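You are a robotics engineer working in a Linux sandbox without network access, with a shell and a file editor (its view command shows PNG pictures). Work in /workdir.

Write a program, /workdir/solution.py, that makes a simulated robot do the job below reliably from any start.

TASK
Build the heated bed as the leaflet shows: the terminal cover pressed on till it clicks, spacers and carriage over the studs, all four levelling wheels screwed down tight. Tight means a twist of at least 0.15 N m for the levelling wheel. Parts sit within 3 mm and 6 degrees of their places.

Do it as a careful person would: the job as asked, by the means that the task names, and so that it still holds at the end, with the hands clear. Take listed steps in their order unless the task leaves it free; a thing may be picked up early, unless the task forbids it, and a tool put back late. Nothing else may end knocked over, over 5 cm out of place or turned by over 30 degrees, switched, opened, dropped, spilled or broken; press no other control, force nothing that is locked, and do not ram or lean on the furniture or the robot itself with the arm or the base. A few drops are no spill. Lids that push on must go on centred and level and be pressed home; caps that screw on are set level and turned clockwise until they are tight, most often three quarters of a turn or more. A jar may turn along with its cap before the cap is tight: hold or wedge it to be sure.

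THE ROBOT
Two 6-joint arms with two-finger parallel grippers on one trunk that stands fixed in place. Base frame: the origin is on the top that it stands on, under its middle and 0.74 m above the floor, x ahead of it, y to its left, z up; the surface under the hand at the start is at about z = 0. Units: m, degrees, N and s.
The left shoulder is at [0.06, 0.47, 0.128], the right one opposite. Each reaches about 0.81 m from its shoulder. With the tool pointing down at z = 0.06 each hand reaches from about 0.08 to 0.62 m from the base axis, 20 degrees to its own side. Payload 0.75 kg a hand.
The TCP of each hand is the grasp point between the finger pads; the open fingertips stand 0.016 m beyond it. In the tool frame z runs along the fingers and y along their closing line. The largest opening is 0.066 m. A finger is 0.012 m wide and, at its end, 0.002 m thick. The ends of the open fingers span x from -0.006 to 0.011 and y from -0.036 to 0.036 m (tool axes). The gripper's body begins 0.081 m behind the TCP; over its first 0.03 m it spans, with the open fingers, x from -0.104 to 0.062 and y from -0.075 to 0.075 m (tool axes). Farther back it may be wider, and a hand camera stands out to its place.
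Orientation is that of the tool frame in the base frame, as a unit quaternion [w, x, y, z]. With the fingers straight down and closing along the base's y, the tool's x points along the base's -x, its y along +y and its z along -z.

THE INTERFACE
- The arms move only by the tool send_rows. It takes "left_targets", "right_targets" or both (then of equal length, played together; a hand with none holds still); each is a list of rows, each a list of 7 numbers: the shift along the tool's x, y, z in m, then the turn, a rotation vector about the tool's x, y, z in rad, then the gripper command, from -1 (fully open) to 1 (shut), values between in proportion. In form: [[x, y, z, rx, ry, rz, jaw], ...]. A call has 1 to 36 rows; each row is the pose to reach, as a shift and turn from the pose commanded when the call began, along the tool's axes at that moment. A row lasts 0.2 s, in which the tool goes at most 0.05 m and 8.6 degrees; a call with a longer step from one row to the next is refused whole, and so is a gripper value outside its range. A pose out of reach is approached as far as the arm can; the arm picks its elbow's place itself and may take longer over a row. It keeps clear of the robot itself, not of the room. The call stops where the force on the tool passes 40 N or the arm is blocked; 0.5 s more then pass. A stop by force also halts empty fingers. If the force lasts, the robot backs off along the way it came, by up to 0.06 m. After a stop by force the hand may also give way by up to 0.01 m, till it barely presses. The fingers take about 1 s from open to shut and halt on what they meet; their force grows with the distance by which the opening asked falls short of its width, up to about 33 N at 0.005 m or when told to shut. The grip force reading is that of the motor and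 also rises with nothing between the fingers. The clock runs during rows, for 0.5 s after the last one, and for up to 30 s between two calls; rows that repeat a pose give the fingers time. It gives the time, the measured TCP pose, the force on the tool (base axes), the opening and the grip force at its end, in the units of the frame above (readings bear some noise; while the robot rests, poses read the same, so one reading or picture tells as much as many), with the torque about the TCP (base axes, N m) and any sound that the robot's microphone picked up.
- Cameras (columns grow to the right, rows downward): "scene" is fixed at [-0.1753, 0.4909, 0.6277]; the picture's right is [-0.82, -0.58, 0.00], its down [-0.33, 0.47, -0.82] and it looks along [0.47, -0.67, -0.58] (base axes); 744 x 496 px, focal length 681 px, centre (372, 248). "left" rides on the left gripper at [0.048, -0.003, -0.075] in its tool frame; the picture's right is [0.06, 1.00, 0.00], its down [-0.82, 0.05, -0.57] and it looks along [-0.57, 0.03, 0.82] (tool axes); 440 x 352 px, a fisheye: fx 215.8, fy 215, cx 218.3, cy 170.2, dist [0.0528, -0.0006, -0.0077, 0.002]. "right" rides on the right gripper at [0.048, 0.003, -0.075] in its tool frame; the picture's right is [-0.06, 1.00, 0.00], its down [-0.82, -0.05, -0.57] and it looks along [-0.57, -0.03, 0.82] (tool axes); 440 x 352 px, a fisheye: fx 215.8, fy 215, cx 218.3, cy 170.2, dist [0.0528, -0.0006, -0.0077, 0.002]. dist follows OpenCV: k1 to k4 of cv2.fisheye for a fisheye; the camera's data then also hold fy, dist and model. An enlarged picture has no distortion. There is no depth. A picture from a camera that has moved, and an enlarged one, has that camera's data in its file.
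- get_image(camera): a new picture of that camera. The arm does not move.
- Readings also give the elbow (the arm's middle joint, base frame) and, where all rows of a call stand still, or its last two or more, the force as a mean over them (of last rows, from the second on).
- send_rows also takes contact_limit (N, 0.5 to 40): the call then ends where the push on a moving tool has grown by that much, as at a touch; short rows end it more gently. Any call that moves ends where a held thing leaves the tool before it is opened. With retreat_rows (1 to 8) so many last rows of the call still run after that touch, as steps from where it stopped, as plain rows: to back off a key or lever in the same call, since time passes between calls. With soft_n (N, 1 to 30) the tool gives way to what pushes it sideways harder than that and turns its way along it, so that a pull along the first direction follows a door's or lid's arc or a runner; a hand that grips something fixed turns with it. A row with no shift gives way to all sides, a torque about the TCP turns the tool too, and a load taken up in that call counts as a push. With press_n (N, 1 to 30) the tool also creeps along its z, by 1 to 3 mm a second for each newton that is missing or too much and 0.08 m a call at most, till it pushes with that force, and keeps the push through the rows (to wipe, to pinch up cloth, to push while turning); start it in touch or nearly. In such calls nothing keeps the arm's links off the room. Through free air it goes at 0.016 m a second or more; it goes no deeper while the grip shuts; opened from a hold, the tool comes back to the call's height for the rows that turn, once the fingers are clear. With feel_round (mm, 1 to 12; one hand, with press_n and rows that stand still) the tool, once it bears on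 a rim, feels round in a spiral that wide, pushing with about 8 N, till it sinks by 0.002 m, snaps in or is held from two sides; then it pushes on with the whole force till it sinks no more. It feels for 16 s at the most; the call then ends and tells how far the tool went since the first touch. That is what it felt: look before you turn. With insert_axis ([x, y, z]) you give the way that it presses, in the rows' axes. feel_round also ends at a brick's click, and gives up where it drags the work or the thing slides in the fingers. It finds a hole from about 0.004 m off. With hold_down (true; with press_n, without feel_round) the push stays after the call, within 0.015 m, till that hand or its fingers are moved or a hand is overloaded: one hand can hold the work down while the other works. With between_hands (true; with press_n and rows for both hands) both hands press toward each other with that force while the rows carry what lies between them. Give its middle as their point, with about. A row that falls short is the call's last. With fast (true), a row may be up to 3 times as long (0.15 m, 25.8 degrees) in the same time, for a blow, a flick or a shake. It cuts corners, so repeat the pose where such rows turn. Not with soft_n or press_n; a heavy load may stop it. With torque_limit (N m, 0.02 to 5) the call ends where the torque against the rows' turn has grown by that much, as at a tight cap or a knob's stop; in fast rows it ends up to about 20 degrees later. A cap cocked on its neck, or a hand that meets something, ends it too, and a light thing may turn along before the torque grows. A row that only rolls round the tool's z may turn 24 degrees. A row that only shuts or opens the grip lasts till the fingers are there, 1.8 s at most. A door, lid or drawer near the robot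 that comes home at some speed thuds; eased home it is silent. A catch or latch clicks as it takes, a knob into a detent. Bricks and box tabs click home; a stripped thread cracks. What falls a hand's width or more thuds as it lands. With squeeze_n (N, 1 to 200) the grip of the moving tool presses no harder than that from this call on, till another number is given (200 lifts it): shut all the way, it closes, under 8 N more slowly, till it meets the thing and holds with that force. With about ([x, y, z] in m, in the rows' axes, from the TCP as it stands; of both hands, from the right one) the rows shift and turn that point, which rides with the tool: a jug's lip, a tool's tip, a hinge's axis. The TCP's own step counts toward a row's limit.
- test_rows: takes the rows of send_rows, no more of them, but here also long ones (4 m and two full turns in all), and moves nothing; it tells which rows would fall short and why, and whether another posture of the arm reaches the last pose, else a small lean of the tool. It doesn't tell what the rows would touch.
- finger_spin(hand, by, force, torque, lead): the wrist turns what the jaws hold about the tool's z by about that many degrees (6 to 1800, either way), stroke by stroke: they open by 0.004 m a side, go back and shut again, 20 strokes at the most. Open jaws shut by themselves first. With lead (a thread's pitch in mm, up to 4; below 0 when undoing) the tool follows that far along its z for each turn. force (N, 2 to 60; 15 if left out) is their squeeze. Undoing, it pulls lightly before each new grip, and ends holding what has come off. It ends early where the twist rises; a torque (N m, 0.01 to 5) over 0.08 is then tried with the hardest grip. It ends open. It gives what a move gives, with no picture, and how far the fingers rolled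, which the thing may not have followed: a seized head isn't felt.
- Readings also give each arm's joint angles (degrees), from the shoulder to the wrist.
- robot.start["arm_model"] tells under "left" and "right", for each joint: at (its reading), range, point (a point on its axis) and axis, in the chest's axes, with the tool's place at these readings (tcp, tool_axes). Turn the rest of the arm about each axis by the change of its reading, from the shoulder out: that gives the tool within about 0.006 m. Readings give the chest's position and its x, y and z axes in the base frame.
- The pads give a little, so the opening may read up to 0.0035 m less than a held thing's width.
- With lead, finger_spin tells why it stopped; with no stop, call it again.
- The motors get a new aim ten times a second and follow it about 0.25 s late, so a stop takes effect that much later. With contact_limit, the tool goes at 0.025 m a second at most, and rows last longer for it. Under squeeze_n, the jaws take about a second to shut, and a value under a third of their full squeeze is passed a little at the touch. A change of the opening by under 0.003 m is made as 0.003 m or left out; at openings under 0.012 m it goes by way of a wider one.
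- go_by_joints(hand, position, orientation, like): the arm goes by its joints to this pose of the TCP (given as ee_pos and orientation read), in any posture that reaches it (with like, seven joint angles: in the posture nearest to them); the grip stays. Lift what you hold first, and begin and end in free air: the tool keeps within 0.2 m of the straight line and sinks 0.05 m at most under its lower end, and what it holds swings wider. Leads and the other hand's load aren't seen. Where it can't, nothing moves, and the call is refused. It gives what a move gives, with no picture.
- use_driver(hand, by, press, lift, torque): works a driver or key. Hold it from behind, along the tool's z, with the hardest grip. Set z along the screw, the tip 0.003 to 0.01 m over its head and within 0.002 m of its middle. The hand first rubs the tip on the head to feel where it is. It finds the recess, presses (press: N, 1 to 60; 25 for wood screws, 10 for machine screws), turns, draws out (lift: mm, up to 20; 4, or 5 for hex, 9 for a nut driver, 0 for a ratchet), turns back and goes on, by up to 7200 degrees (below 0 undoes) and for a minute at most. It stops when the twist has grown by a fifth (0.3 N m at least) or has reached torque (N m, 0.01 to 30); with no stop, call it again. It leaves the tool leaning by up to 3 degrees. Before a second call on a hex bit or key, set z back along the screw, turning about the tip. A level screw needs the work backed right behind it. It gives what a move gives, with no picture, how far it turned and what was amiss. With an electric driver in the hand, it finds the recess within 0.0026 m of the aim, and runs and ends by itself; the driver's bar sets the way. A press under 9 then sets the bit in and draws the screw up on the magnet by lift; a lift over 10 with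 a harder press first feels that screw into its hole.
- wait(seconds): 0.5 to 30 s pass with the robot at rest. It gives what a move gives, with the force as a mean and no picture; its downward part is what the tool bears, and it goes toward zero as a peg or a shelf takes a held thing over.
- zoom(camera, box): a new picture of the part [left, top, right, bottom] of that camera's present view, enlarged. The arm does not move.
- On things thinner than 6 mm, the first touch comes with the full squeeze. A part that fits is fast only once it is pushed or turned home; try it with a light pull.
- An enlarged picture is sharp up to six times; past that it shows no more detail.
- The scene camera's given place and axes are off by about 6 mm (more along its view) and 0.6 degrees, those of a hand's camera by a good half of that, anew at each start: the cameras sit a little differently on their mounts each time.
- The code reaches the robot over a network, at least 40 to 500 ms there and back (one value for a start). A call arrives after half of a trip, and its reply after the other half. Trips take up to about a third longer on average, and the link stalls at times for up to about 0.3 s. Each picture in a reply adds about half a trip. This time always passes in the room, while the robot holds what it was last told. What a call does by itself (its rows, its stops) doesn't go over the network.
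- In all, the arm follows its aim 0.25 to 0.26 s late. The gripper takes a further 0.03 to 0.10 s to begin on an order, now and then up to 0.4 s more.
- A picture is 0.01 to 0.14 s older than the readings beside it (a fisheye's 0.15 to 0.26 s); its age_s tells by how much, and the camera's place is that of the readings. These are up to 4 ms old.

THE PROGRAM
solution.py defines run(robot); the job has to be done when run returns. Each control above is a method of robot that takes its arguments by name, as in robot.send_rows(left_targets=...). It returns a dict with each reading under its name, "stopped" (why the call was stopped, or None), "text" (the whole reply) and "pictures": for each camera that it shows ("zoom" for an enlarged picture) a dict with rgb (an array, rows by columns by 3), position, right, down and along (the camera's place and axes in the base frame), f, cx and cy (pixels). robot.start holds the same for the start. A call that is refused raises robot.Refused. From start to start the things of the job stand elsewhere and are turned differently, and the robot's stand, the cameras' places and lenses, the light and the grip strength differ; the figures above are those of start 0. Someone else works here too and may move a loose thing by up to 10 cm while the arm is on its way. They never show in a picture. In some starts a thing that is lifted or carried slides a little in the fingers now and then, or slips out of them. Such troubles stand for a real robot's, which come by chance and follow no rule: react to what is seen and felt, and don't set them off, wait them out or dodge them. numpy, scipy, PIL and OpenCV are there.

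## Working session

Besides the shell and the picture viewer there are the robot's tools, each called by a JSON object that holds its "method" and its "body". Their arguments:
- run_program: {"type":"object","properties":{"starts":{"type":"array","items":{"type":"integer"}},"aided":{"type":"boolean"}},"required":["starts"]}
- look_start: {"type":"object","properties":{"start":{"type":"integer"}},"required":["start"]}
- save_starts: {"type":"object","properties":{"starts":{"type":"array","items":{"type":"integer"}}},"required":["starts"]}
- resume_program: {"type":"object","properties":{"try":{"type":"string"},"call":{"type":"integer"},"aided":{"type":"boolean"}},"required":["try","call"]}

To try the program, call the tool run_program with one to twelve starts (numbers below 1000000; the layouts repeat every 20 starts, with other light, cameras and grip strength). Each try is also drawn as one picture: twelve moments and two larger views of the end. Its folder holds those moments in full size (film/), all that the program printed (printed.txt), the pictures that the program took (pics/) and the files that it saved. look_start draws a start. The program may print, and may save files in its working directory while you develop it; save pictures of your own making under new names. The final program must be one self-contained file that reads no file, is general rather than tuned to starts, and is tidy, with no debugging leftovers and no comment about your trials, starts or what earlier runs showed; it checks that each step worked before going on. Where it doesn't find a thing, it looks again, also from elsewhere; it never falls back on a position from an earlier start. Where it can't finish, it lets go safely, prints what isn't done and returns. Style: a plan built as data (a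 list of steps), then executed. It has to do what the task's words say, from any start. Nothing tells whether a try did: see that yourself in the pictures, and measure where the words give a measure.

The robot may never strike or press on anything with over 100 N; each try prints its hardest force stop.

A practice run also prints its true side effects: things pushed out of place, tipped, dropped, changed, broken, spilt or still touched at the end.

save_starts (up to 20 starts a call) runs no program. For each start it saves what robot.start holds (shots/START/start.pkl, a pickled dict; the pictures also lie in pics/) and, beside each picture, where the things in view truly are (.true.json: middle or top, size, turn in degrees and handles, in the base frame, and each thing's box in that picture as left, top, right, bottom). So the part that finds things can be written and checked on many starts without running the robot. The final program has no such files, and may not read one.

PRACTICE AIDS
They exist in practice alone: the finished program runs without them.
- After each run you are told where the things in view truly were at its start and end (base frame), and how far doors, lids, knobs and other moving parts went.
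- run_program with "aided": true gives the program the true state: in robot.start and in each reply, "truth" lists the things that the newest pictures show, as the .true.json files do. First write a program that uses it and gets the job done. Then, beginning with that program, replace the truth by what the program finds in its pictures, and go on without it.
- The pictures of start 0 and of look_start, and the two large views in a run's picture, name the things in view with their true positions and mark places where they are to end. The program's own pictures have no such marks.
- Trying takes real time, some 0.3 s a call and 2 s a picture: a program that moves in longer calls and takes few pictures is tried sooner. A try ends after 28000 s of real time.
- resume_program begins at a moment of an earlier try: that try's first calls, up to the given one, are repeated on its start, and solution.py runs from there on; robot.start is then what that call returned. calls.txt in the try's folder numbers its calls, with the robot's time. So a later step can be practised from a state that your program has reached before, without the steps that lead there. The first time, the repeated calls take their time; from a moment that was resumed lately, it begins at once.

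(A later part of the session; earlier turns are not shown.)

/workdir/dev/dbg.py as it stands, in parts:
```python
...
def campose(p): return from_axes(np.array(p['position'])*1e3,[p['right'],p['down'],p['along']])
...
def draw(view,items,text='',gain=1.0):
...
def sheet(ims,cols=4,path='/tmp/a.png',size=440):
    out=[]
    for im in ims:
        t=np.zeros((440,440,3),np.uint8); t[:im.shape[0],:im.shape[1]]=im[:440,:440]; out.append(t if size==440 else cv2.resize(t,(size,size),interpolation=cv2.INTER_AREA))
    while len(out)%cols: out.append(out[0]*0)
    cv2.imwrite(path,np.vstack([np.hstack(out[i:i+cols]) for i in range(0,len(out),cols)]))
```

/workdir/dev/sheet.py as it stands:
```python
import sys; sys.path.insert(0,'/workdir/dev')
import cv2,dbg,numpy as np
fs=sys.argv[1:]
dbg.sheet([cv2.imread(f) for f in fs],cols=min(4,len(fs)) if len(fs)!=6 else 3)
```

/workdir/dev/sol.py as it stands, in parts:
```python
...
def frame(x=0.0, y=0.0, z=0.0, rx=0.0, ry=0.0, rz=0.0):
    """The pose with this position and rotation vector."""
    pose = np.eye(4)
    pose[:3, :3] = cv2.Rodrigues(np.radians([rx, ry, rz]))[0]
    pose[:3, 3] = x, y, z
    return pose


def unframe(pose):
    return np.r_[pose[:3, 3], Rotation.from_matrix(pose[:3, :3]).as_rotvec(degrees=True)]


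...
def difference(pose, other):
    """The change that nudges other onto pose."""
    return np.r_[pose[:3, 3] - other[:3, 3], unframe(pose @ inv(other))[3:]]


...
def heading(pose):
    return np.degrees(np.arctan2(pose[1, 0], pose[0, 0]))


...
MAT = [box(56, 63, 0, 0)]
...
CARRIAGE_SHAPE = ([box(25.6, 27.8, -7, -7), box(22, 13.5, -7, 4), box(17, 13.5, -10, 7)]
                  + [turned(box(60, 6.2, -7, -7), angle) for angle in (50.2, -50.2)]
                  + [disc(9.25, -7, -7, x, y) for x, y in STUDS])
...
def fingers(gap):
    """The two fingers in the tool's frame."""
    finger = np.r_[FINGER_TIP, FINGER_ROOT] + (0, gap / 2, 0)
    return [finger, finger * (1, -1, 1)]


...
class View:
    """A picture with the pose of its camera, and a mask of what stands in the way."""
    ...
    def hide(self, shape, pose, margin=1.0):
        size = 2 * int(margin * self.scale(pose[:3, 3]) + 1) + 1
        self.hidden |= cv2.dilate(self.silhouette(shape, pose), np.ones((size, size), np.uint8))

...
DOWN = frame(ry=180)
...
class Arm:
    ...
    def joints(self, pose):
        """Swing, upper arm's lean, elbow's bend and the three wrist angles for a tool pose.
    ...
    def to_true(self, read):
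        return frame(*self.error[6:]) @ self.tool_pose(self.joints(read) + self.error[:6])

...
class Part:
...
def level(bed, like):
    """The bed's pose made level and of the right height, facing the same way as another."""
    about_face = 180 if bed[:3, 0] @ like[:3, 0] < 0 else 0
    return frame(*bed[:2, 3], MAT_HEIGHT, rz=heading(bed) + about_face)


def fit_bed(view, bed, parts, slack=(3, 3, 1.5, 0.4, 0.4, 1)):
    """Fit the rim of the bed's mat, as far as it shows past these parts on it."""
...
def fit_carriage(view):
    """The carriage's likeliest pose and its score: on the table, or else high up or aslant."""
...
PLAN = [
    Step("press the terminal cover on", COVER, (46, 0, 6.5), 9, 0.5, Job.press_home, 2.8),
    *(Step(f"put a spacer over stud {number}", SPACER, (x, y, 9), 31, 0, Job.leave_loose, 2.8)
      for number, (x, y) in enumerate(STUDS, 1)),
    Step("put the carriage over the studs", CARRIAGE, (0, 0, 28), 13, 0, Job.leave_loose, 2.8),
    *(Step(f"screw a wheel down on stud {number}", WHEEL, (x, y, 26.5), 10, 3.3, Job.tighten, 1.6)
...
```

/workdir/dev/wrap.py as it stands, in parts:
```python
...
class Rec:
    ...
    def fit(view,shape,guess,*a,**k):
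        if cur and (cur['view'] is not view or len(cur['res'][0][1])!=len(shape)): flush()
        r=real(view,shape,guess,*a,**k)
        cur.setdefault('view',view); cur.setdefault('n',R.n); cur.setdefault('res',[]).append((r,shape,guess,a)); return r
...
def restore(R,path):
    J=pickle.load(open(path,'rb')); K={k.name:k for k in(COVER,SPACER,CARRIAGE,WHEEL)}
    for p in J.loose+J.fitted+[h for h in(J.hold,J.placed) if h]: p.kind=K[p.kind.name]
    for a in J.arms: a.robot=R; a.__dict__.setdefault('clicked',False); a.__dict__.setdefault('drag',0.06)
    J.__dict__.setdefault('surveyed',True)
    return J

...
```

```bash
cd /workdir && grep "calibrate\|fingers" runs/031_start43/log.txt | cut -c1-220; sed -n '/===== put a spacer over stud 1/,$p' runs/031_start43/log.txt | sed 's/  */ /g; s/\[ /[/g' | cut -c1-150
```

```text
   fit#3 fingers n=3 score=0.98 [-4.4 -2.7 -2.3] d [-4.4 -2.7 -2.3 -0.   0.1  0. ] tilt 0.1
> calibrate right
  = calibrate [ 0.    0.    0.02  0.73 -0.25 -0.61 -0.01  0.01  0.06] [348.68 -57.56  13.     0.     0.    -2.48]
   fit#29 fingers n=3 score=1.00 [ 6.3  0.4 -5.1] d [ 6.3  0.4 -5.1 -0.1  0.2  0.2] tilt 0.2
> calibrate left
  = calibrate [-0.2  -0.   -0.36  0.25 -0.33  2.51 -1.95  3.17 -1.71] [348.68 -57.56  13.     0.     0.    -2.48]
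===== put a spacer over stud 1
> inspect spacer
#102 t=192 send_rows R20 [195.8 -182.2 93.6] F [2.7 4.8 -0.2] Tz -0.12 gap 65.4 0.0
#103 get_image camera=right
#104 zoom camera=right box=[187, 61, 269, 147]
 fit#104 spacer n=18 score=1.00 [183.4 -180.1 9.3] d [-0.3 -0.1 -1.5 0. 0. 0.2] tilt 0.0
 = plan right lean -10 cost 0.9 direct True closing [-0.87 0.5 0. ] 1.0s
> pick_up spacer right 
#105 t=196 send_rows R6 [189. -180. 73.4] F [3.4 5.8 -0.2] Tz 0.04 gap 30.6 0.1
#106 t=198 send_rows R8 [185.4 -182.3 48.4] F [-0.4 1.5 2.9] Tz -0.05 gap 30.6 0.1
 = settle 1 [0.3 -1.5 -1.1 -0.1 -0.6 -0.3]
#107 zoom camera=right box=[169, 72, 258, 173]
 fit#107 spacer n=2 score=0.00 [183.4 -179.5 9.8] d [0. 0.6 0.5 -0.2 -0.2 0.1] tilt 0.3
** SAY put a spacer over stud 1: the spacer has been moved
> inspect spacer
#108 t=201 send_rows R6 [188.8 -187.5 92.7] F [-3. -4.6 -2.2] Tz -0.05 gap 65.4 0.1
#109 get_image camera=right
#110 t=203 send_rows R7 [177.5 -100. 93.5] F [-1.1 -6.5 -0.9] Tz 0.01 gap 65.4 0.1
#111 get_image camera=right
#112 zoom camera=right box=[197, 72, 274, 155]
 fit#112 spacer n=18 score=1.00 [162.3 -91.5 9.4] d [-0.2 -0.3 -1.4 0.2 -0.2 1.1] tilt 0.2
 = plan right lean -10 cost 0.8 direct True closing [-0.97 0.24 -0. ] 1.6s
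> pick_up spacer right 
#113 t=208 send_rows R6 [167.8 -90.8 79.4] F [0.3 1.2 2.4] Tz -0.05 gap 30.6 0.0
#114 t=211 send_rows R8 [164.8 -93.5 50.2] F [0.1 1.1 2.9] Tz -0.05 gap 30.6 0.1
 = settle 1 [0.8 -1.5 0.5 -0. 0.2 0.1]
#115 zoom camera=right box=[171, 74, 254, 169]
 fit#115 spacer n=2 score=1.00 [161.2 -91.3 9.6] d [-1.1 0.2 0.2 0.3 0.5 0.5] tilt 0.5
#116 t=214 send_rows R8 [163.6 -91.1 40.1] F [0.4 2. 2.2] Tz 0.04 gap 30.6 0.0
 = settle 1 [0.7 0.8 0.1 -0.3 0.1 -0.1]
#117 t=216 send_rows R6 [163.4 -91.3 22.7] F [-0.7 1.2 1.8] Tz -0.02 gap 30.6 0.1
 = lower -0.1 F 1.8
#118 t=218 send_rows R3 squeeze_n=12 [164. -91.7 22.7] F [-0.1 1.2 -0.3] Tz -0.03 gap 14.7 9.7
#119 t=220 send_rows R4 [164.2 -90.6 44.4] F [-1.5 -0.5 -3.6] Tz -0.04 gap 14.7 9.7
#120 zoom camera=right box=[174, 107, 246, 194]
 fit#120 spacer n=1 score=1.00 [3.5 -0. 12.3] d [-0.1 -0. -0.5 0.2 -3.5 -0.4] tilt 174.0
 = see_held [3.5 -0. 12.3] axis [-0.1 0. -0.99] gap 14.7
> line_up spacer
#121 t=224 send_rows R16 [393.9 -5.1 100.6] F [4.3 5.1 2.2] Tz 0.06 gap 14.7 8.8
#122 t=227 send_rows R8 [390.7 -6.4 77.4] F [1. 1.2 1.6] Tz -0.07 gap 14.7 9.7
 = settle 1 [-3.3 2.2 -3.2 -0. 0.6 0.5]
#123 zoom camera=right box=[174, 108, 246, 195]
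 fit#123 spacer n=1 score=1.00 [4. 0. 11.6] d [0.5 0. -0.7 0.5 -2.1 -0.4] tilt 176.0
 = see_held [4. 0. 11.6] axis [-0.07 0.01 -1. ] gap 14.7
#124 zoom camera=right box=[56, 0, 360, 148]
 fit#124 mat n=3 score=0.97 [347.4 -54.2 14.5] d [-0. 0. 0. 0. -0. -0.] tilt 0.1
#125 t=231 send_rows R8 [394. -7.1 70.5] F [2.3 4.4 2.3] Tz -0.06 gap 14.7 9.9
#126 t=233 send_rows R8 [392.9 -8. 69. ] F [4.1 5. 2.1] Tz -0.04 gap 14.7 9.9
 = settle 2 [-0. -0.4 -0.9 -0.1 0. 0. ]
#127 zoom camera=right box=[173, 108, 246, 195]
 fit#127 spacer n=1 score=1.00 [4.3 0.1 11.1] d [0.3 0.1 -0.5 0.1 -1.1 -0.1] tilt 177.1
 = see_held [4.3 0.1 11.1] axis [-0.05 0.01 -1. ] gap 14.7
#128 zoom camera=right box=[55, 0, 371, 157]
 fit#128 mat n=3 score=0.97 [348.4 -54.2 15.2] d [1. -0.1 2.2 0. -0.1 0. ] tilt 0.1
#129 t=237 send_rows R9 [394.1 -6.3 72.8] F [-1.9 -2.1 -0.4] Tz -0.06 gap 14.7 9.5
#130 t=240 send_rows R8 [392.7 -9. 66. ] F [-7.1 -9. -0.5] Tz -0.05 gap 14.7 9.2
#131 t=242 send_rows R8 [394.3 -7.3 72.4] F [0.7 2.3 2.2] Tz -0.08 gap 14.7 9.2
#132 t=245 send_rows R8 [395.5 -6.8 72.3] F [-0.4 0.4 1.9] Tz -0.02 gap 14.7 9.1
#133 t=247 send_rows R8 [393.5 -5.3 71.7] F [0.3 1.7 3.4] Tz -0.07 gap 14.7 9.7
#134 t=250 send_rows R8 [394.8 -7.7 69.2] F [0. 1.7 2.8] Tz -0.08 gap 14.7 9.3
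#135 t=252 send_rows R8 [393.3 -7.4 68.9] F [-1.4 -1.9 2.4] Tz -0.05 gap 14.7 9.6
 = settle 7 [-0.9 -0.3 -1.3 -0.1 0. 0. ]
#136 zoom camera=right box=[173, 108, 247, 195]
 fit#136 spacer n=1 score=1.00 [4.4 0.1 10.8] d [0.2 0. -0.3 0.1 -0.8 -0.5] tilt 177.8
 = see_held [4.4 0.1 10.8] axis [-0.03 0.02 -1. ] gap 14.7
#137 t=255 send_rows R8 [395.6 -7.2 70.8] F [1.2 1.1 2.3] Tz -0.05 gap 15.4 11.0
#138 t=258 send_rows R8 [393.2 -6.2 68.6] F [-0.5 0.9 2.9] Tz -0.05 gap 15.4 11.0
#139 t=260 send_rows R8 [394.2 -5.8 70.6] F [0.4 2. 3. ] Tz -0.03 gap 15.4 11.5
#140 t=262 send_rows R8 [394.2 -8.1 66.5] F [2.3 5.1 1.9] Tz -0.08 gap 15.4 11.4
#141 t=265 send_rows R8 [394.6 -7.3 69.9] F [1.4 5.2 1.4] Tz -0.07 gap 15.4 10.8
 = settle 5 [0.2 -0.4 0. -0.2 -0.1 -0.1]
#142 zoom camera=right box=[173, 108, 247, 196]
 fit#142 spacer n=1 score=0.99 [4. 0. 11.5] d [-0.4 -0.1 0.7 -0.1 2.6 -0.2] tilt 175.3
 = see_held [4. 0. 11.5] axis [-0.08 0.01 -1. ] gap 15.4
#143 t=267 send_rows R4 [396.1 -5.5 63.7] F [4.8 7.9 8.8] Tz -0.06 gap 15.5 11.6
 = lower 5.5 F 8.8
#144 t=270 send_rows R11 [397. -1.3 51.4] F [1.1 3.3 17.6] Tz -0.05 gap 15.4 11.4
 = lower 17.8 F 17.6
> wiggle
#145 t=274 send_rows R13 [395.1 -3.8 30.5] F [-2.7 -2.4 0.5] Tz 0.02 gap 13.1 9.7
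> let_go
#146 t=275 send_rows R1 [395.1 -3.8 30.5] F [-1.4 -0.1 2.4] Tz -0.07 gap 13.1 8.9
#147 t=276 send_rows R3 [392.9 -2.2 30.8] F [1.9 6.3 0.8] Tz -0.11 gap 29.9 0.2
#148 t=278 send_rows R6 [395. -3.7 63. ] F [-0.1 0.4 -4.3] Tz -0.05 gap 30.1 0.0
> see_seat spacer
#149 t=279 send_rows R2 [393.4 -6. 62.6] F [9.7 13.7 -0.1] Tz 0.09 gap 30.1 0.1
#150 zoom camera=right box=[47, 0, 375, 161]
 fit#150 mat n=3 score=0.98 [344.4 -57. 13.8] d [-4. -2.7 0.8 -0.1 0. 0. ] tilt 0.1
#151 zoom camera=right box=[169, 69, 254, 163]
 fit#151 spacer n=2 score=0.37 [386.5 -10.9 27.9] d [0.1 -0.3 1.2 -0.7 -0.1 0. ] tilt 0.7
#152 t=282 send_rows R7 [387.7 -7.8 88.5] F [8.8 14.2 1. ] Tz -0.09 gap 30.1 0.0
#153 zoom camera=right box=[127, 0, 347, 134]
 fit#153 mat n=3 score=0.99 [344.2 -57.8 13.7] d [-0.1 -0.8 0.7 -0.1 0.1 -0.1] tilt 0.1
#154 zoom camera=right box=[176, 68, 240, 139]
 fit#154 spacer n=2 score=0.33 [387.1 -11.4 28.1] d [0.8 0.1 1.5 0.2 -0.2 0. ] tilt 0.2
 = see_seat None
** SAY put a spacer over stud 1: the spacer is not down on its seat
> let_go
#155 t=284 send_rows R2 [387.6 -8.3 94. ] F [3.3 5.5 -2. ] Tz -0.1 gap 30.1 0.1
#156 t=290 send_rows R21 [287.1 -343.3 242.3] F [5. 4.2 3.6] Tz 0.05 gap 30.1 0.1
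#157 t=291 send_rows R3 [281. -361.1 249.2] F [3.7 3.1 2.7] Tz 0.02 gap 30.1 0.2
** SAY Not done: put a spacer over stud 1
** SAY Not done: put a spacer over stud 2
** SAY Not done: put a spacer over stud 3
** SAY Not done: put a spacer over stud 4
** SAY Not done: put the carriage over the studs
```

```bash
cd /workdir/runs/031_start43/fits && python3 /workdir/dev/sheet.py 0003_f.png 0115_spacer.png 0120_spacer.png 0127_spacer.png 0128_mat.png 0136_spacer.png 0142_spacer.png 0151_spacer.png; sed -n '1,/===== put a spacer over stud 1/p' ../log.txt | grep -v "^#" | sed 's/  */ /g; s/\[ /[/g' | cut -c1-150
```

```text
checkpoint 0
===== press the terminal cover on
 fit#3 fingers n=3 score=0.98 [-4.4 -2.7 -2.3] d [-4.4 -2.7 -2.3 -0. 0.1 0. ] tilt 0.1
 fit#18 mat n=18 score=0.96 [354.3 -66.8 9.8] d [0.3 1.2 -3.2 0.1 0.4 4.7] tilt 0.4
> calibrate right
 fit#20 mat n=4 score=0.96 [351.4 -60.9 12.8] d [-2.9 5.9 -0.2 -0.6 -0.2 0.2] tilt 0.7
 fit#22 mat n=4 score=0.99 [350.5 -58.2 13.1] d [-0.1 -0.6 0.1 -0.1 -0.7 -0.1] tilt 0.7
 fit#25 mat n=4 score=0.95 [348. -57.1 13.2] d [-0.3 0.2 0.2 0.2 0.3 0.1] tilt 0.4
 = calibrate [0. 0. 0.02 0.73 -0.25 -0.61 -0.01 0.01 0.06] [348.68 -57.56 13. 0. 0. -2.48]
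 fit#29 fingers n=3 score=1.00 [6.3 0.4 -5.1] d [6.3 0.4 -5.1 -0.1 0.2 0.2] tilt 0.2
> calibrate left
 fit#44 mat n=4 score=0.95 [349.9 -56.7 11.9] d [1.2 0.9 -1.1 0.4 0.9 2.7] tilt 1.0
 fit#46 mat n=4 score=0.95 [347.7 -57.6 13.4] d [-0.9 -0. 0.4 0. 0.4 -0.1] tilt 0.4
 fit#49 mat n=4 score=0.99 [349.4 -58.7 13.1] d [0.7 -1.1 0.1 -0.4 -0.5 0. ] tilt 0.7
 = calibrate [-0.2 -0. -0.36 0.25 -0.33 2.51 -1.95 3.17 -1.71] [348.68 -57.56 13. 0. 0. -2.48]
 fit#53 mat n=12 score=0.95 [350.3 -61. 9.4] d [1.6 -3.4 -3.6 0.4 0.5 -0. ] tilt 0.7
 fit#55 carriage n=6 score=0.97 [399.7 119.4 19.1] d [-0.3 1.4 -0.9 0.5 -0.4 3.4] tilt 0.7
 = survey ('ca', 399, 119) ('wh', 310, -276) ('wh', 450, -133) ('wh', 447, -204) ('co', 240, -237) ('wh', 332, -176) ('sp', 253, -61) ('sp', 181, -180
 = survey ('ca', 399, 119) ('wh', 310, -276) ('wh', 447, -204) ('co', 240, -237) ('wh', 332, -176) ('sp', 181, -180) ('wh', 439, -130) ('sp', 240, -58
> inspect terminal cover
 fit#66 cover n=27 score=0.99 [245.4 -234.2 14.1] d [0.2 0.2 -3.7 -0.1 0.1 14.9] tilt 0.2
 = plan right lean 0 cost 0.0 direct True closing [-1. -0.09 0. ] 0.0s
> pick_up terminal cover right 
 = settle 1 [2.3 2.6 2.3 0.6 -0.8 0.2]
 fit#69 cover n=2 score=1.00 [244.5 -234.1 15.1] d [-0.9 0.2 0.9 -0.2 -0.2 0.1] tilt 0.3
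 = settle 1 [-0.1 -0.3 -0.2 0. 0.1 -0.3]
 = lower 0.0 F 1.9
 fit#74 cover n=1 score=1.00 [1.8 -0.1 12.5] d [-0.7 -0.1 -0.5 0.1 0. 0.1] tilt 179.8
 = see_held [1.8 -0.1 12.5] axis [-0. 0. -1.] gap 26.9
> line_up terminal cover
 = settle 1 [-2.7 1.7 -0.7 -0.2 0.4 0.3]
 fit#78 cover n=1 score=1.00 [1.8 -0.1 12.5] d [0. 0. -0. 0. -0.1 0.1] tilt 179.8
 = see_held [1.8 -0.1 12.5] axis [-0. 0. -1.] gap 26.9
 fit#79 mat n=3 score=0.95 [347.9 -55.3 14.1] d [-0.8 2.3 1.1 -0. 0.2 -0. ] tilt 0.2
 = settle 2 [0.1 -0.3 1.1 -0.2 0.1 -0.3]
 fit#82 cover n=1 score=1.00 [1.8 -0.1 12.5] d [-0. 0. 0. -0. -0. -0.] tilt 179.8
 = see_held [1.8 -0.1 12.5] axis [-0. 0. -1.] gap 26.9
 fit#83 mat n=3 score=0.93 [347.9 -55.1 14.3] d [0. 0.2 1.3 0. 0.2 0.1] tilt 0.2
 = lower -0.5 F 4.7
 = lower 1.4 F 7.8
> let_go
 = settle 1 [0.7 -0.3 -1.2 0. 0. 0. ]
 = lower 1.9 F 4.9
 = press None 6
> let_go
> see_seat terminal cover
 fit#100 mat n=3 score=0.95 [349.1 -54.5 13.5] d [1.2 0.6 0.5 -0. 0.1 -0. ] tilt 0.1
 fit#101 cover n=2 score=1.00 [395.8 -56.5 18.4] d [0.7 -0.1 -1.5 -0. 0.8 0. ] tilt 0.9
 = see_seat -1.5
checkpoint 101
===== put a spacer over stud 1
```

View /tmp/a.png

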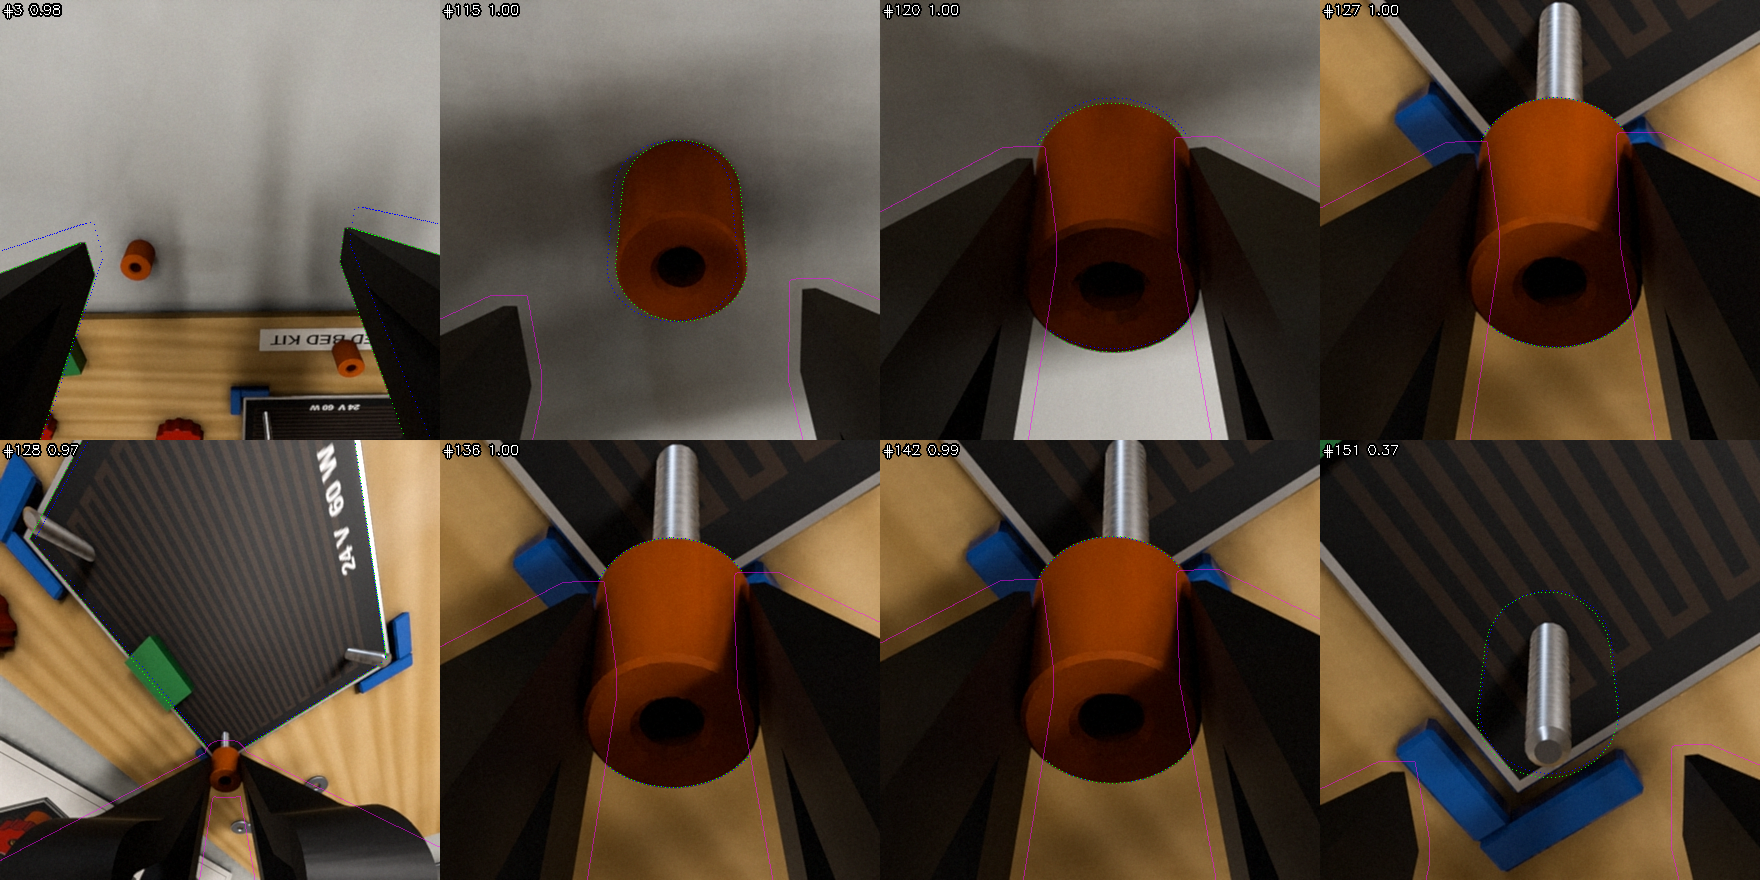

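```bash
cd /workdir && cat runs/030_start43/pics/312_zoom.json | head -c 900; echo; cat > /tmp/r43.py <<'EOF'
import sys,json,glob; sys.path.insert(0,'/workdir/dev')
from wrap import *
J=restore(None,'/workdir/runs/031_start43/ck/101.pkl'); arm=J.arms[1]
st=json.load(open('/workdir/runs/030_start43/pics/000_left.json'))
def load(n):
    f=glob.glob(f'/workdir/runs/030_start43/pics/{n:03d}_*.png')[0]; j=json.load(open(f[:-4]+'.json')); j['rgb']=cv2.imread(f)[...,::-1]; return j
if __name__=='__main__':
    m0=frame(6.3,0.4,-5.1,-0.1,0.2,0.2)@arm.mount
    def tool(p): return arm.to_true(dbg.campose(p)@inv(m0))
    ims=[]
    p=load(303); v=View(p,tool(p)@arm.mount); v.hide(fingers(66),tool(p)); P,s=fit_carriage(v); print(303,unframe(P),s)
    p=load(307); T=tool(p); v=View(p,T@arm.mount); v.hide(fingers(41),T); P,s=fit(v,CARRIAGE_SHAPE,P,(4,4,2,.7,.7,3),3,shades); print(307,unframe(P),s,'tool',unframe(T@inv(DOWN)),arm.joints(T))
    ims.append(dbg.draw(v,[(CARRIAGE_SHAPE,P,(0,255,0))],'307',1.3))
    H=inv(T)@P; H[:3,3]=(4,0,13); print('expected',H[:3,2])
    bed=J.bed
    fitted=[Part(s.kind,frame(*s.seat)) for s in PLAN[:5]]
    for n in (312,315,316,322,323,327,333,334,343,344):
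        p=load(n); T=tool(p)
        if n in(316,323,334,344):
            v=View(p,T@arm.mount); v.hide(fingers(26),T); v.hide(CARRIAGE_SHAPE,T@H,2); b,s=fit_bed(v,bed,fitted); print(n,'bed',unframe(b),round(s,2),' carriage in bed',unframe(inv(b)@T@H)[:3],(inv(b)@T@H)[:3,2],heading(inv(b)@T@H).round(1)); bed=level(b,bed)
            ims.append(dbg.draw(v,[(MAT,b,(0,255,0))],str(n),1.6))
        else:
            v=View(p,arm.mount); v.hide(fingers(26),np.eye(4)); H2,s=fit(v,CARRIAGE_SHAPE,H,(2,1,2,1,3,2),2.5,shades); print(n,'held',H2[:3,3],H2[:3,2],difference(H2,H),round(s,2)); H=H2
            ims.append(dbg.draw(v,[(CARRIAGE_SHAPE,H,(0,255,0))],str(n),1.6))
    dbg.sheet(ims[:8])
EOF
python3 /tmp/r43.py
```

```text
{"position": [0.3818, 0.1924, 0.1063], "right": [0.9848, 0.168, -0.0439], "down": [0.1331, -0.5683, 0.812], "along": [0.1115, -0.8054, -0.582], "f": 168.7, "cx": 200.0, "cy": 316.7, "age_s": 0.229}
303 [388.93 122.33  19.39  -0.13   0.07   3.6 ] 0.9857142857142858
307 [392.08 122.42  18.92  -0.29  -0.56   3.87] 0.914179104477612 tool [388.53 120.13  61.46 -16.1  -16.73 -85.38] [-40.57  32.02  85.7  -20.19  49.22  57.38]
expected [-0.35 -0.01 -0.93]
312 held [ 3.48  0.05 12.49] [-0.35 -0.01 -0.94] [-0.52  0.05 -0.51  0.15 -0.5   0.07] 0.85
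315 held [ 3.48  0.12 12.5 ] [-0.35 -0.01 -0.94] [ 0.    0.07  0.01  0.03  0.08 -0.02] 0.8
316 bed [352.78 -55.78  13.75  -0.08  -0.03  -2.23] 1.0  carriage in bed [ 1.64  3.53 51.06] [-0.   -0.01  1.  ] 0.1
322 held [ 3.5   0.2  12.37] [-0.34 -0.01 -0.94] [ 0.02  0.08 -0.13 -0.06 -0.28 -0.06] 0.78
323 bed [347.36 -58.31  13.66  -0.31   0.06  -5.08] 0.96  carriage in bed [ 5.91  3.33 45.49] [-0.01 -0.01  1.  ] 3.0
327 held [ 3.58  0.31 12.36] [-0.31 -0.02 -0.95] [ 0.08  0.1  -0.01 -0.31 -1.99 -0.02] 0.78
333 held [ 4.26  0.17 13.55] [-0.32 -0.01 -0.95] [ 0.68 -0.14  1.2   0.21  0.45 -0.03] 0.8
334 bed [348.46 -59.81  12.86  -0.2   -0.01  -4.23] 0.93  carriage in bed [-1.61  2.87 50.9 ] [ 0.01 -0.03  1.  ] -0.8
343 held [ 4.23  0.35 12.3 ] [-0.26 -0.03 -0.96] [-0.03  0.18 -1.25 -0.81 -3.18  0.12] 0.78
344 bed [351.49 -60.    12.84   0.21  -0.04  -4.14] 0.35  carriage in bed [-2.27  1.93 45.24] [-0.02  0.07  1.  ] 0.3
```

View /tmp/a.png

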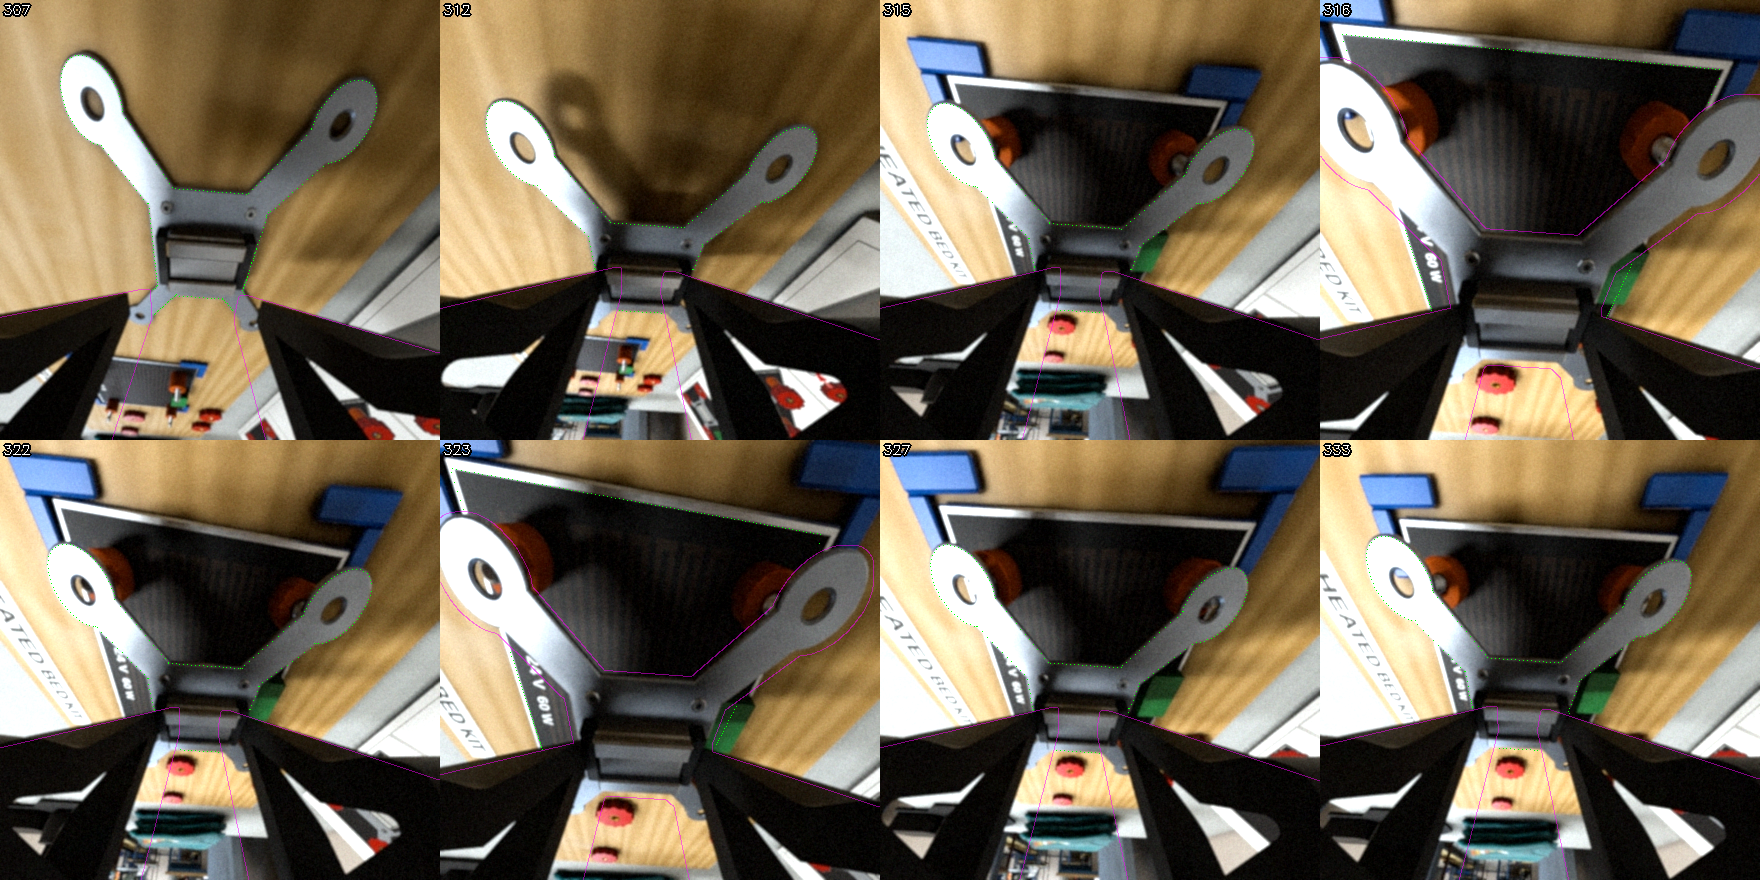

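```bash
cd /workdir && cat > dev/lu.py <<'EOF'
"""one line per line_up"""
import sys,re,glob,numpy as np
num=lambda s:np.array([float(x) for x in s.split()])
for f in sys.argv[1:]:
    L=open(f).read().split('\n'); lean=side=None; first=None; i=0
    while i<len(L):
        l=L[i]
        m=re.search(r'= plan (\w+) lean (\S+)',l)
        if m: side,lean=m[1],m[2]; first=None
        m=re.search(r'fit#\d+ \w+ n=\d+ score=\S+ \[(.*?)\] d \[(.*?)\] tilt (\S+)',l)
        if m and first is None and i+1<len(L) and '= see_held' in L[i+1]: first=(num(m[1])-num(m[2])[:3],num(m[2]))
        if l.startswith('> line_up'):
            kind=l.split()[-1]; held=[]; st=[]; beds=[]; low=[]; j=i+1; sc=[]
            while j<len(L) and not L[j].startswith(('> line_up','> let_go','> stroke','**','=====')):
                m=re.search(r'= see_held \[(.*?)\] axis \[(.*?)\]',L[j]);  m and held.append((num(m[1]),num(m[2])))
                m=re.search(r'= settle (\d+)',L[j]); m and st.append(int(m[1]))
                m=re.search(r'mat n=\d+ score=(\S+) \[(.*?)\]',L[j]); m and beds.append(num(m[2]))
                m=re.search(r'= lower (\S+) F (\S+)',L[j]); m and low.append(f'{m[1]}/{m[2]}')
                if '> wiggle' in L[j]: low.append('W')
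                j+=1
            if held and beds and first:
                h=held[-1]
                print(f.split('/')[1][:12],kind[:5],side[0],f'{lean:>3}','held',(h[0]-first[0])[[0,2]].round(1),'pitch',round(np.degrees(np.arcsin(h[1][0]))-float(lean),1),'st',st[1:],'bed',(beds[-1]-beds[0])[:2].round(1),'z',beds[-1][2],*low)
        i+=1
EOF
python3 dev/lu.py runs/02[2467]*/log.txt > /tmp/lu.txt; grep carri /tmp/lu.txt; grep space /tmp/lu.txt
```

```text
022_start11 carri l -20 held [ 0.1 -0.5] pitch 0.1 st [4] bed [ 0.3 -0.4] z 13.5 1.3/1.4 2.9/6.9
022_start2 carri l -10 held [ 0.4 -0.7] pitch 0.2 st [1, 1] bed [0.5 0.3] z 13.7 6.4/10.4 W 2.4/1.1
022_start5 carri l -20 held [-0.2 -0.7] pitch -0.5 st [2] bed [-0.1  0.1] z 13.2 -0.2/1.9 2.4/7.4
022_start9 carri l -20 held [-0.9 -1. ] pitch -0.5 st [3] bed [0.4 0.1] z 13.3 -0.6/1.4 2.7/6.7
024_start28 carri l -20 held [ 0.2 -0.3] pitch 0.1 st [7, 2] bed [0.8 0.5] z 14.0 1.2/2.2 2.4/6.9
024_start33 carri l  20 held [0.7 0.2] pitch 0.5 st [5] bed [0.1 0.1] z 13.8 1.9/2.8 2.0/8.4
024_start34 carri l  20 held [ 0.7 -0.6] pitch 1.7 st [1] bed [0.7 0.2] z 14.7 7.3/12.8 W
024_start34 carri l  20 held [ 0.7 -0.7] pitch 2.3 st [2] bed [0.  0.3] z 14.6 7.6/11.0 W
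024_start34 carri l  20 held [ 0.7 -0.8] pitch 2.3 st [4, 6] bed [0.3 0.2] z 15.1 7.2/12.5 W
024_start34 carri r   0 held [ 0.2 -1.9] pitch 1.1 st [1] bed [-0.3 -0.2] z 13.4 0.1/3.0 3.5/8.5
024_start35 carri l -20 held [-0.6 -0.4] pitch -0.5 st [4] bed [ 0.1 -0.1] z 13.5 5.9/1.1 3.2/6.7
024_start36 carri l -20 held [-0.4 -1.8] pitch 0.1 st [1] bed [-0.1  0.2] z 12.6 7.5/13.1 W 3.2/5.5
024_start39 carri l -20 held [1.8 3.5] pitch 0.1 st [5, 4, 2] bed [-0.8  0.9] z 13.6 0.2/2.0 2.4/4.9
026_start24 carri r -10 held [ 0.  -0.9] pitch -13.6 st [1, 2] bed [-0.7  0.6] z 14.0 5.8/13.3 11.9/23.7 W
026_start27 carri r  20 held [-0.3 -3.6] pitch -7.9 st [1, 1] bed [ 0.3 -0.2] z 14.1 5.3/12.4 5.6/16.4
027_start30 carri r   0 held [-0.1  1.1] pitch -8.0 st [2] bed [0.3 0.1] z 13.5 -0.2/2.2 2.2/8.4
027_start32 carri r   0 held [-0.4 -0.6] pitch 1.7 st [3, 2] bed [-0.2 -0.4] z 14.4 6.6/7.5 W 1.7/1.0
022_start11 space r -10 held [ 0.3 -2. ] pitch 4.3 st [2] bed [ 0.  -0.2] z 14.1 6.6/9.4 W 2.5/4.4
022_start11 space r   0 held [-0.7 -0.2] pitch 0.0 st [1] bed [ 0.2 -0.3] z 14.1 5.8/13.7 -1.2/13.3
022_start11 space r   0 held [-0.5 -0.8] pitch 0.0 st [2] bed [ 0.1 -0.2] z 13.7 -0.1/1.7 2.2/7.1
022_start11 space r   0 held [ 0.  -0.3] pitch 0.0 st [4, 4] bed [0. 0.] z 14.7 0.3/1.6 2.1/8.0
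022_start2 space l   0 held [0.2 1.9] pitch 1.1 st [1] bed [-0.1 -0.2] z 13.5 -0.4/1.7 2.4/9.8
022_start2 space r   0 held [-0.2  1.2] pitch 1.7 st [3, 1] bed [-0.1 -0.4] z 14.4 0.6/3.0 3.0/8.5
022_start2 space l   0 held [-1.  0.] pitch 0.0 st [3, 1] bed [ 0.1 -0.1] z 13.6 6.7/13.1 W 4.1/2.3
022_start2 space r   0 held [0.2 0.2] pitch -0.0 st [1] bed [-0.1  0. ] z 13.9 -0.3/3.1 2.5/7.5
022_start5 space r -10 held [ 1.4 -1.6] pitch 4.8 st [1] bed [ 0.  -0.1] z 13.7 -0.2/2.7 4.4/9.0
022_start5 space r   0 held [-0.6 -0.6] pitch 1.1 st [4] bed [0.  0.1] z 13.3 6.3/12.5 W 5.9/4.6
022_start5 space r   0 held [-0.8 -0.6] pitch 1.1 st [5] bed [ 0.2 -0.1] z 13.4 0.6/2.6 2.6/5.8
022_start5 space r   0 held [ 0.  -0.3] pitch -0.6 st [4] bed [-0.2  0. ] z 13.4 1.0/3.0 2.3/10.3
022_start9 space r -10 held [ 0.6 -1. ] pitch 3.7 st [2] bed [-0.3  0.2] z 14.4 -0.7/2.7 3.3/8.7
022_start9 space r   0 held [-0.3 -1.1] pitch 0.0 st [2] bed [ 0.  -0.3] z 14.1 -0.0/2.6 2.5/11.9
022_start9 space r   0 held [-1.  -0.1] pitch 0.0 st [2] bed [ 0.3 -0.1] z 13.8 -0.6/2.3 2.2/8.7
022_start9 space r   0 held [ 0.1 -0.1] pitch -0.6 st [4] bed [0.  0.1] z 14.6 0.3/2.1 2.2/6.3
024_start28 space r -10 held [-0.4 -1.5] pitch 4.8 st [3] bed [-0.3 -0.1] z 13.9 0.3/3.1 4.2/8.9
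024_start28 space r -20 held [-0.7 -1. ] pitch 7.9 st [2] bed [ 0.2 -0.1] z 13.9 0.3/2.9 3.7/10.9
024_start28 space l   0 held [-0.6 -0.1] pitch 0.6 st [3] bed [0.  0.2] z 14.0 1.3/2.9 2.0/8.3
024_start28 space r   0 held [-0.1 -1.1] pitch 0.6 st [1] bed [0.1 0. ] z 13.9 -0.5/1.9 2.6/7.1
024_start33 space r -10 held [ 1.3 -0.3] pitch 6.0 st [3] bed [0.2 0.2] z 14.1 2.2/4.1 4.3/9.5
024_start33 space r -10 held [-0.2 -2.1] pitch 7.1 st [3] bed [0.5 0. ] z 13.6 0.2/2.4 4.1/11.4
024_start33 space l   0 held [-0.4  0.2] pitch -0.0 st [3] bed [ 0.  -0.1] z 12.8 -0.1/3.0 2.1/7.4
024_start33 space r   0 held [-0.6  1.2] pitch 1.7 st [2] bed [ 0.  -0.1] z 13.3 7.5/12.3 W 5.0/3.1
024_start34 space r -10 held [-0.3 -2.3] pitch 7.1 st [3, 1] bed [ 0.3 -0.5] z 13.5 0.4/3.3 4.7/11.7
024_start34 space r -20 held [ 0.6 -1.5] pitch 7.3 st [7, 1] bed [0.4 0.7] z 13.4 0.5/2.2 3.5/9.5
024_start34 space l   0 held [-0.4 -0.9] pitch 1.1 st [2] bed [ 0.3 -0.4] z 13.3 5.7/13.6 1.3/14.1
024_start34 space r   0 held [-1.2 -1.6] pitch 1.1 st [4] bed [-0.5  0.4] z 13.5 1.0/2.2 2.7/9.1
024_start35 space r -10 held [ 1.1 -2.2] pitch 5.4 st [1] bed [ 0.  -0.1] z 13.2 1.3/3.6 4.3/10.2
024_start35 space r   0 held [-0.6 -0.5] pitch 1.1 st [1] bed [ 0.  -0.2] z 13.3 -0.1/2.7 2.6/8.2
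024_start35 space r   0 held [-0.2 -0.8] pitch 0.6 st [1] bed [-0.2 -0.6] z 13.0 0.1/2.4 2.5/9.9
024_start35 space r   0 held [-0.5 -1.3] pitch 0.6 st [1] bed [ 0.  -0.1] z 13.3 -0.1/2.5 2.9/8.5
024_start36 space r -10 held [ 1.1 -1.5] pitch 4.3 st [1] bed [-0.2 -0.1] z 13.3 7.3/12.9 W 8.4/4.4 W
024_start36 space r   0 held [-0.9  0.6] pitch 1.7 st [1] bed [0.2 0.3] z 14.3 5.6/13.1 -3.8/5.9
024_start36 space l   0 held [-0.8  0. ] pitch -0.6 st [6] bed [-0.2 -0.2] z 13.5 5.7/12.2 1.3/13.5
024_start36 space r   0 held [ 0.4 -0.1] pitch -0.0 st [2] bed [0.2 0.1] z 13.4 -0.2/2.1 2.1/8.5
024_start39 space r -10 held [-0.3 -1.4] pitch 6.6 st [2, 1] bed [0.3 0.1] z 13.7 6.6/12.6 W 4.4/5.9
024_start39 space r   0 held [-0.1 -0.1] pitch 0.6 st [3] bed [ 0.1 -0.2] z 13.6 -0.7/1.9 2.2/6.2
024_start39 space l   0 held [-0.1 -0.2] pitch 1.1 st [1] bed [-0.3 -0.2] z 14.3 0.6/2.4 2.2/7.1
024_start39 space r   0 held [0. 1.] pitch 0.0 st [2] bed [-0.2  0. ] z 14.1 -0.4/1.5 2.0/7.6
026_start24 space r -10 held [-0.9  0.1] pitch 2.0 st [6, 2] bed [-0.7 -0.9] z 13.8 1.5/3.5 2.8/12.8
026_start24 space r   0 held [-0.9 -0.8] pitch 1.1 st [4, 4] bed [-0.5 -0.3] z 13.9 0.1/2.4 2.6/6.5
026_start24 space l   0 held [-1.3  0.3] pitch -0.6 st [3] bed [0.4 0. ] z 13.8 5.3/9.3 -4.3/3.3
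026_start24 space r   0 held [-0.8  0. ] pitch 0.0 st [3, 3] bed [-0.1  0.2] z 13.5 -0.5/2.0 2.1/6.7
026_start27 space r -10 held [-0.1 -1.4] pitch 6.0 st [2] bed [0.1 0.2] z 13.7 2.1/4.1 3.8/11.3
026_start27 space r   0 held [-0.9  1.1] pitch 2.3 st [4] bed [ 0.5 -0.1] z 13.7 0.4/1.6 4.8/13.2
026_start27 space r   0 held [-1.2 -0.8] pitch 0.6 st [4] bed [0.1 0.2] z 13.3 6.4/13.1 W 5.1/3.1
026_start27 space r   0 held [-0.8 -0.4] pitch 1.1 st [2] bed [-0.1  0. ] z 13.7 -0.5/2.5 2.5/9.5
026_start30 space r -10 held [ 0.2 -0.2] pitch 0.2 st [3] bed [0.4 0. ] z 13.8 0.8/3.2 2.0/6.9
026_start30 space r   0 held [0.1 2.1] pitch 1.7 st [1, 3] bed [ 0.1 -0.8] z 13.7 1.2/2.5 2.9/8.2
026_start30 space l   0 held [ 0.3 -0.1] pitch 1.1 st [1] bed [0.2 0. ] z 13.9 -0.5/1.4 2.7/6.4
026_start30 space r   0 held [-0.3 -0.3] pitch 1.1 st [4] bed [0.  0.2] z 13.7 1.4/2.7 2.2/10.1
026_start32 space r -10 held [ 1.  -1.3] pitch 5.4 st [3] bed [ 0.  -0.1] z 13.6 -4.2/2.0 4.4/5.1
026_start32 space r -10 held [ 1.4 -0.9] pitch 7.1 st [2, 3] bed [-0.1 -0.4] z 13.2 0.0/2.4 4.7/11.7
026_start32 space l   0 held [-0.8 -0.2] pitch 1.1 st [5] bed [ 0.2 -0.1] z 13.5 7.0/12.0 W 2.5/3.5
026_start32 space r   0 held [-0.4 -0.1] pitch 0.0 st [2] bed [0.  0.4] z 13.0 6.2/12.6 W 5.3/3.0
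027_start30 space r -10 held [0.3 2.3] pitch 5.4 st [6, 7, 2] bed [0.1 0.3] z 14.6 6.2/11.3 W 16.4/17.0 W
027_start30 space r   0 held [-0.2 -0.2] pitch 0.6 st [3] bed [-0.2  0. ] z 13.9 -0.3/3.3 2.2/9.0
027_start30 space l   0 held [-0.  -0.7] pitch 1.1 st [2] bed [0.2 0.2] z 13.8 4.8/2.2 1.2/11.4
027_start30 space r   0 held [-0.4  0.8] pitch 2.3 st [1] bed [-0.1 -0.2] z 13.3 1.7/2.2 3.4/9.4
027_start32 space r -10 held [ 0.5 -1.2] pitch 3.7 st [5, 4] bed [-0.3 -0.8] z 13.8 6.4/11.3 W -0.6/9.4
027_start32 space r -10 held [ 0.1 -1.3] pitch 6.6 st [5] bed [0. 0.] z 13.4 -0.6/3.1 4.3/11.4
027_start32 space l   0 held [-0.6 -0.2] pitch 1.1 st [1] bed [-0.1  0.4] z 13.7 2.6/2.3 1.5/10.6
027_start32 space r   0 held [0.6 0.4] pitch -1.1 st [7, 5] bed [-0.1  0.1] z 13.7 0.1/2.5 1.5/6.5
```

```bash
cd /workdir && cat > solution.py <<'EOF'
def run(robot):
    for cam in ('right','left'):
        r=robot.get_image(camera=cam)
        print(cam,r[cam+'_ee_pos'],[(t['name'].split()[-1],t['centre'],t['yaw'],t.get('tilt'),t.get('foot_top_z')) for t in r.get('truth',[]) if t['name'] in('bed carriage','heated bed') or 'spacer' in t['name'] and t['centre'][2]>0.025])
EOF
sed -n 268,282p runs/030_start43/calls.txt | tr '\n' ';'
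```

```text
268 508.0 s send_rows;269 509.9 s send_rows;270 511.4 s send_rows;271 511.7 s zoom;272 515.5 s send_rows;273 517.9 s send_rows;274 518.1 s zoom;275 518.6 s zoom;276 521.2 s send_rows;277 523.6 s send_rows;278 526.2 s send_rows;279 528.7 s send_rows;280 528.9 s zoom;281 529.4 s zoom;282 532.7 s send_rows;
```

{"method": "resume_program", "body": {"try": "031_start43", "call": 127, "aided": true}}

```text
start 43: the program crashed; ended at 234 s after 1 calls; force stops 0; side effects: hb spacer3 is still touched; picture: runs/032_start43/film.png
truly, at the start (base frame, m): silicone spacer middle [0.301, 0.223, 0.009], turned 175.0 degrees; silicone spacer middle [0.25, -0.061, 0.019], turned -4.0 degrees; silicone spacer middle [0.203, 0.128, 0.009], turned 62.0 degrees; silicone spacer middle [0.184, -0.183, 0.009], turned 31.0 degrees; bed carriage middle [0.39, 0.12, 0.019], turned -84.0 degrees; terminal cover middle [0.245, -0.237, 0.017], turned -173.0 degrees; levelling wheel middle [0.335, -0.172, 0.016], turned 56.0 degrees; levelling wheel middle [0.318, -0.28, 0.016], turned -67.0 degrees; levelling wheel middle [0.452, -0.202, 0.016], turned -81.0 degrees; levelling wheel middle [0.452, -0.13, 0.016], turned -33.0 degrees; heated bed middle [0.35, -0.06, 0.027], turned -90.0 degrees; bed kit board middle [0.35, -0.06, 0.008], turned -90.0 degrees; heated bed leaflet middle [0.617, -0.04, 0.133], turned -84.0 degrees; folded teal t-shirt middle [0.322, -0.5, 0.052], turned -90.0 degrees; folded teal t-shirt middle [0.333, -0.501, 0.031], turned -89.0 degrees; folded teal t-shirt middle [0.324, -0.498, 0.01], turned -91.0 degrees
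truly, at the end (base frame, m): silicone spacer middle [0.301, 0.223, 0.009], turned 175.0 degrees; silicone spacer middle [0.25, -0.061, 0.019], turned -4.0 degrees; silicone spacer middle [0.203, 0.128, 0.009], turned 62.0 degrees; silicone spacer middle [0.39, -0.012, 0.054], turned 13.0 degrees; bed carriage middle [0.39, 0.12, 0.019], turned -84.0 degrees; terminal cover middle [0.397, -0.059, 0.02], turned 90.0 degrees; levelling wheel middle [0.335, -0.172, 0.016], turned 56.0 degrees; levelling wheel middle [0.318, -0.28, 0.016], turned -67.0 degrees; levelling wheel middle [0.452, -0.202, 0.016], turned -81.0 degrees; levelling wheel middle [0.452, -0.13, 0.016], turned -33.0 degrees; heated bed middle [0.351, -0.059, 0.027], turned -90.0 degrees; bed kit board middle [0.35, -0.06, 0.008], turned -90.0 degrees; heated bed leaflet middle [0.617, -0.04, 0.133], turned -84.0 degrees; teal t-shirt middle [0.365, 0.423, 0.039], its own corners (two of the hem, then the upper outer ends) [[0.361, 0.343, 0.006], [0.342, 0.419, 0.005], [0.464, 0.44, 0.005], [0.292, 0.363, 0.007]], the middle of its top edge [0.418, 0.514, 0.005], 17% lying open; washing tub middle [0.375, 0.415, 0.03], turned 0.0 degrees
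Traceback (most recent call last):
  File "solution.py", line 4, in run
    print(cam,r[cam+'_ee_pos'],[(t['name'].split()[-1],t['centre'],t['yaw'],t.get('tilt'),t.get('foot_top_z')) for t in r.get('truth',[]) if t['name'] in('bed carriage','heated bed') or 'spacer' in t['name'] and t['centre'][2]>0.025])
              ~^^^^^^^^^^^^^^^
KeyError: 'right_ee_pos'
```

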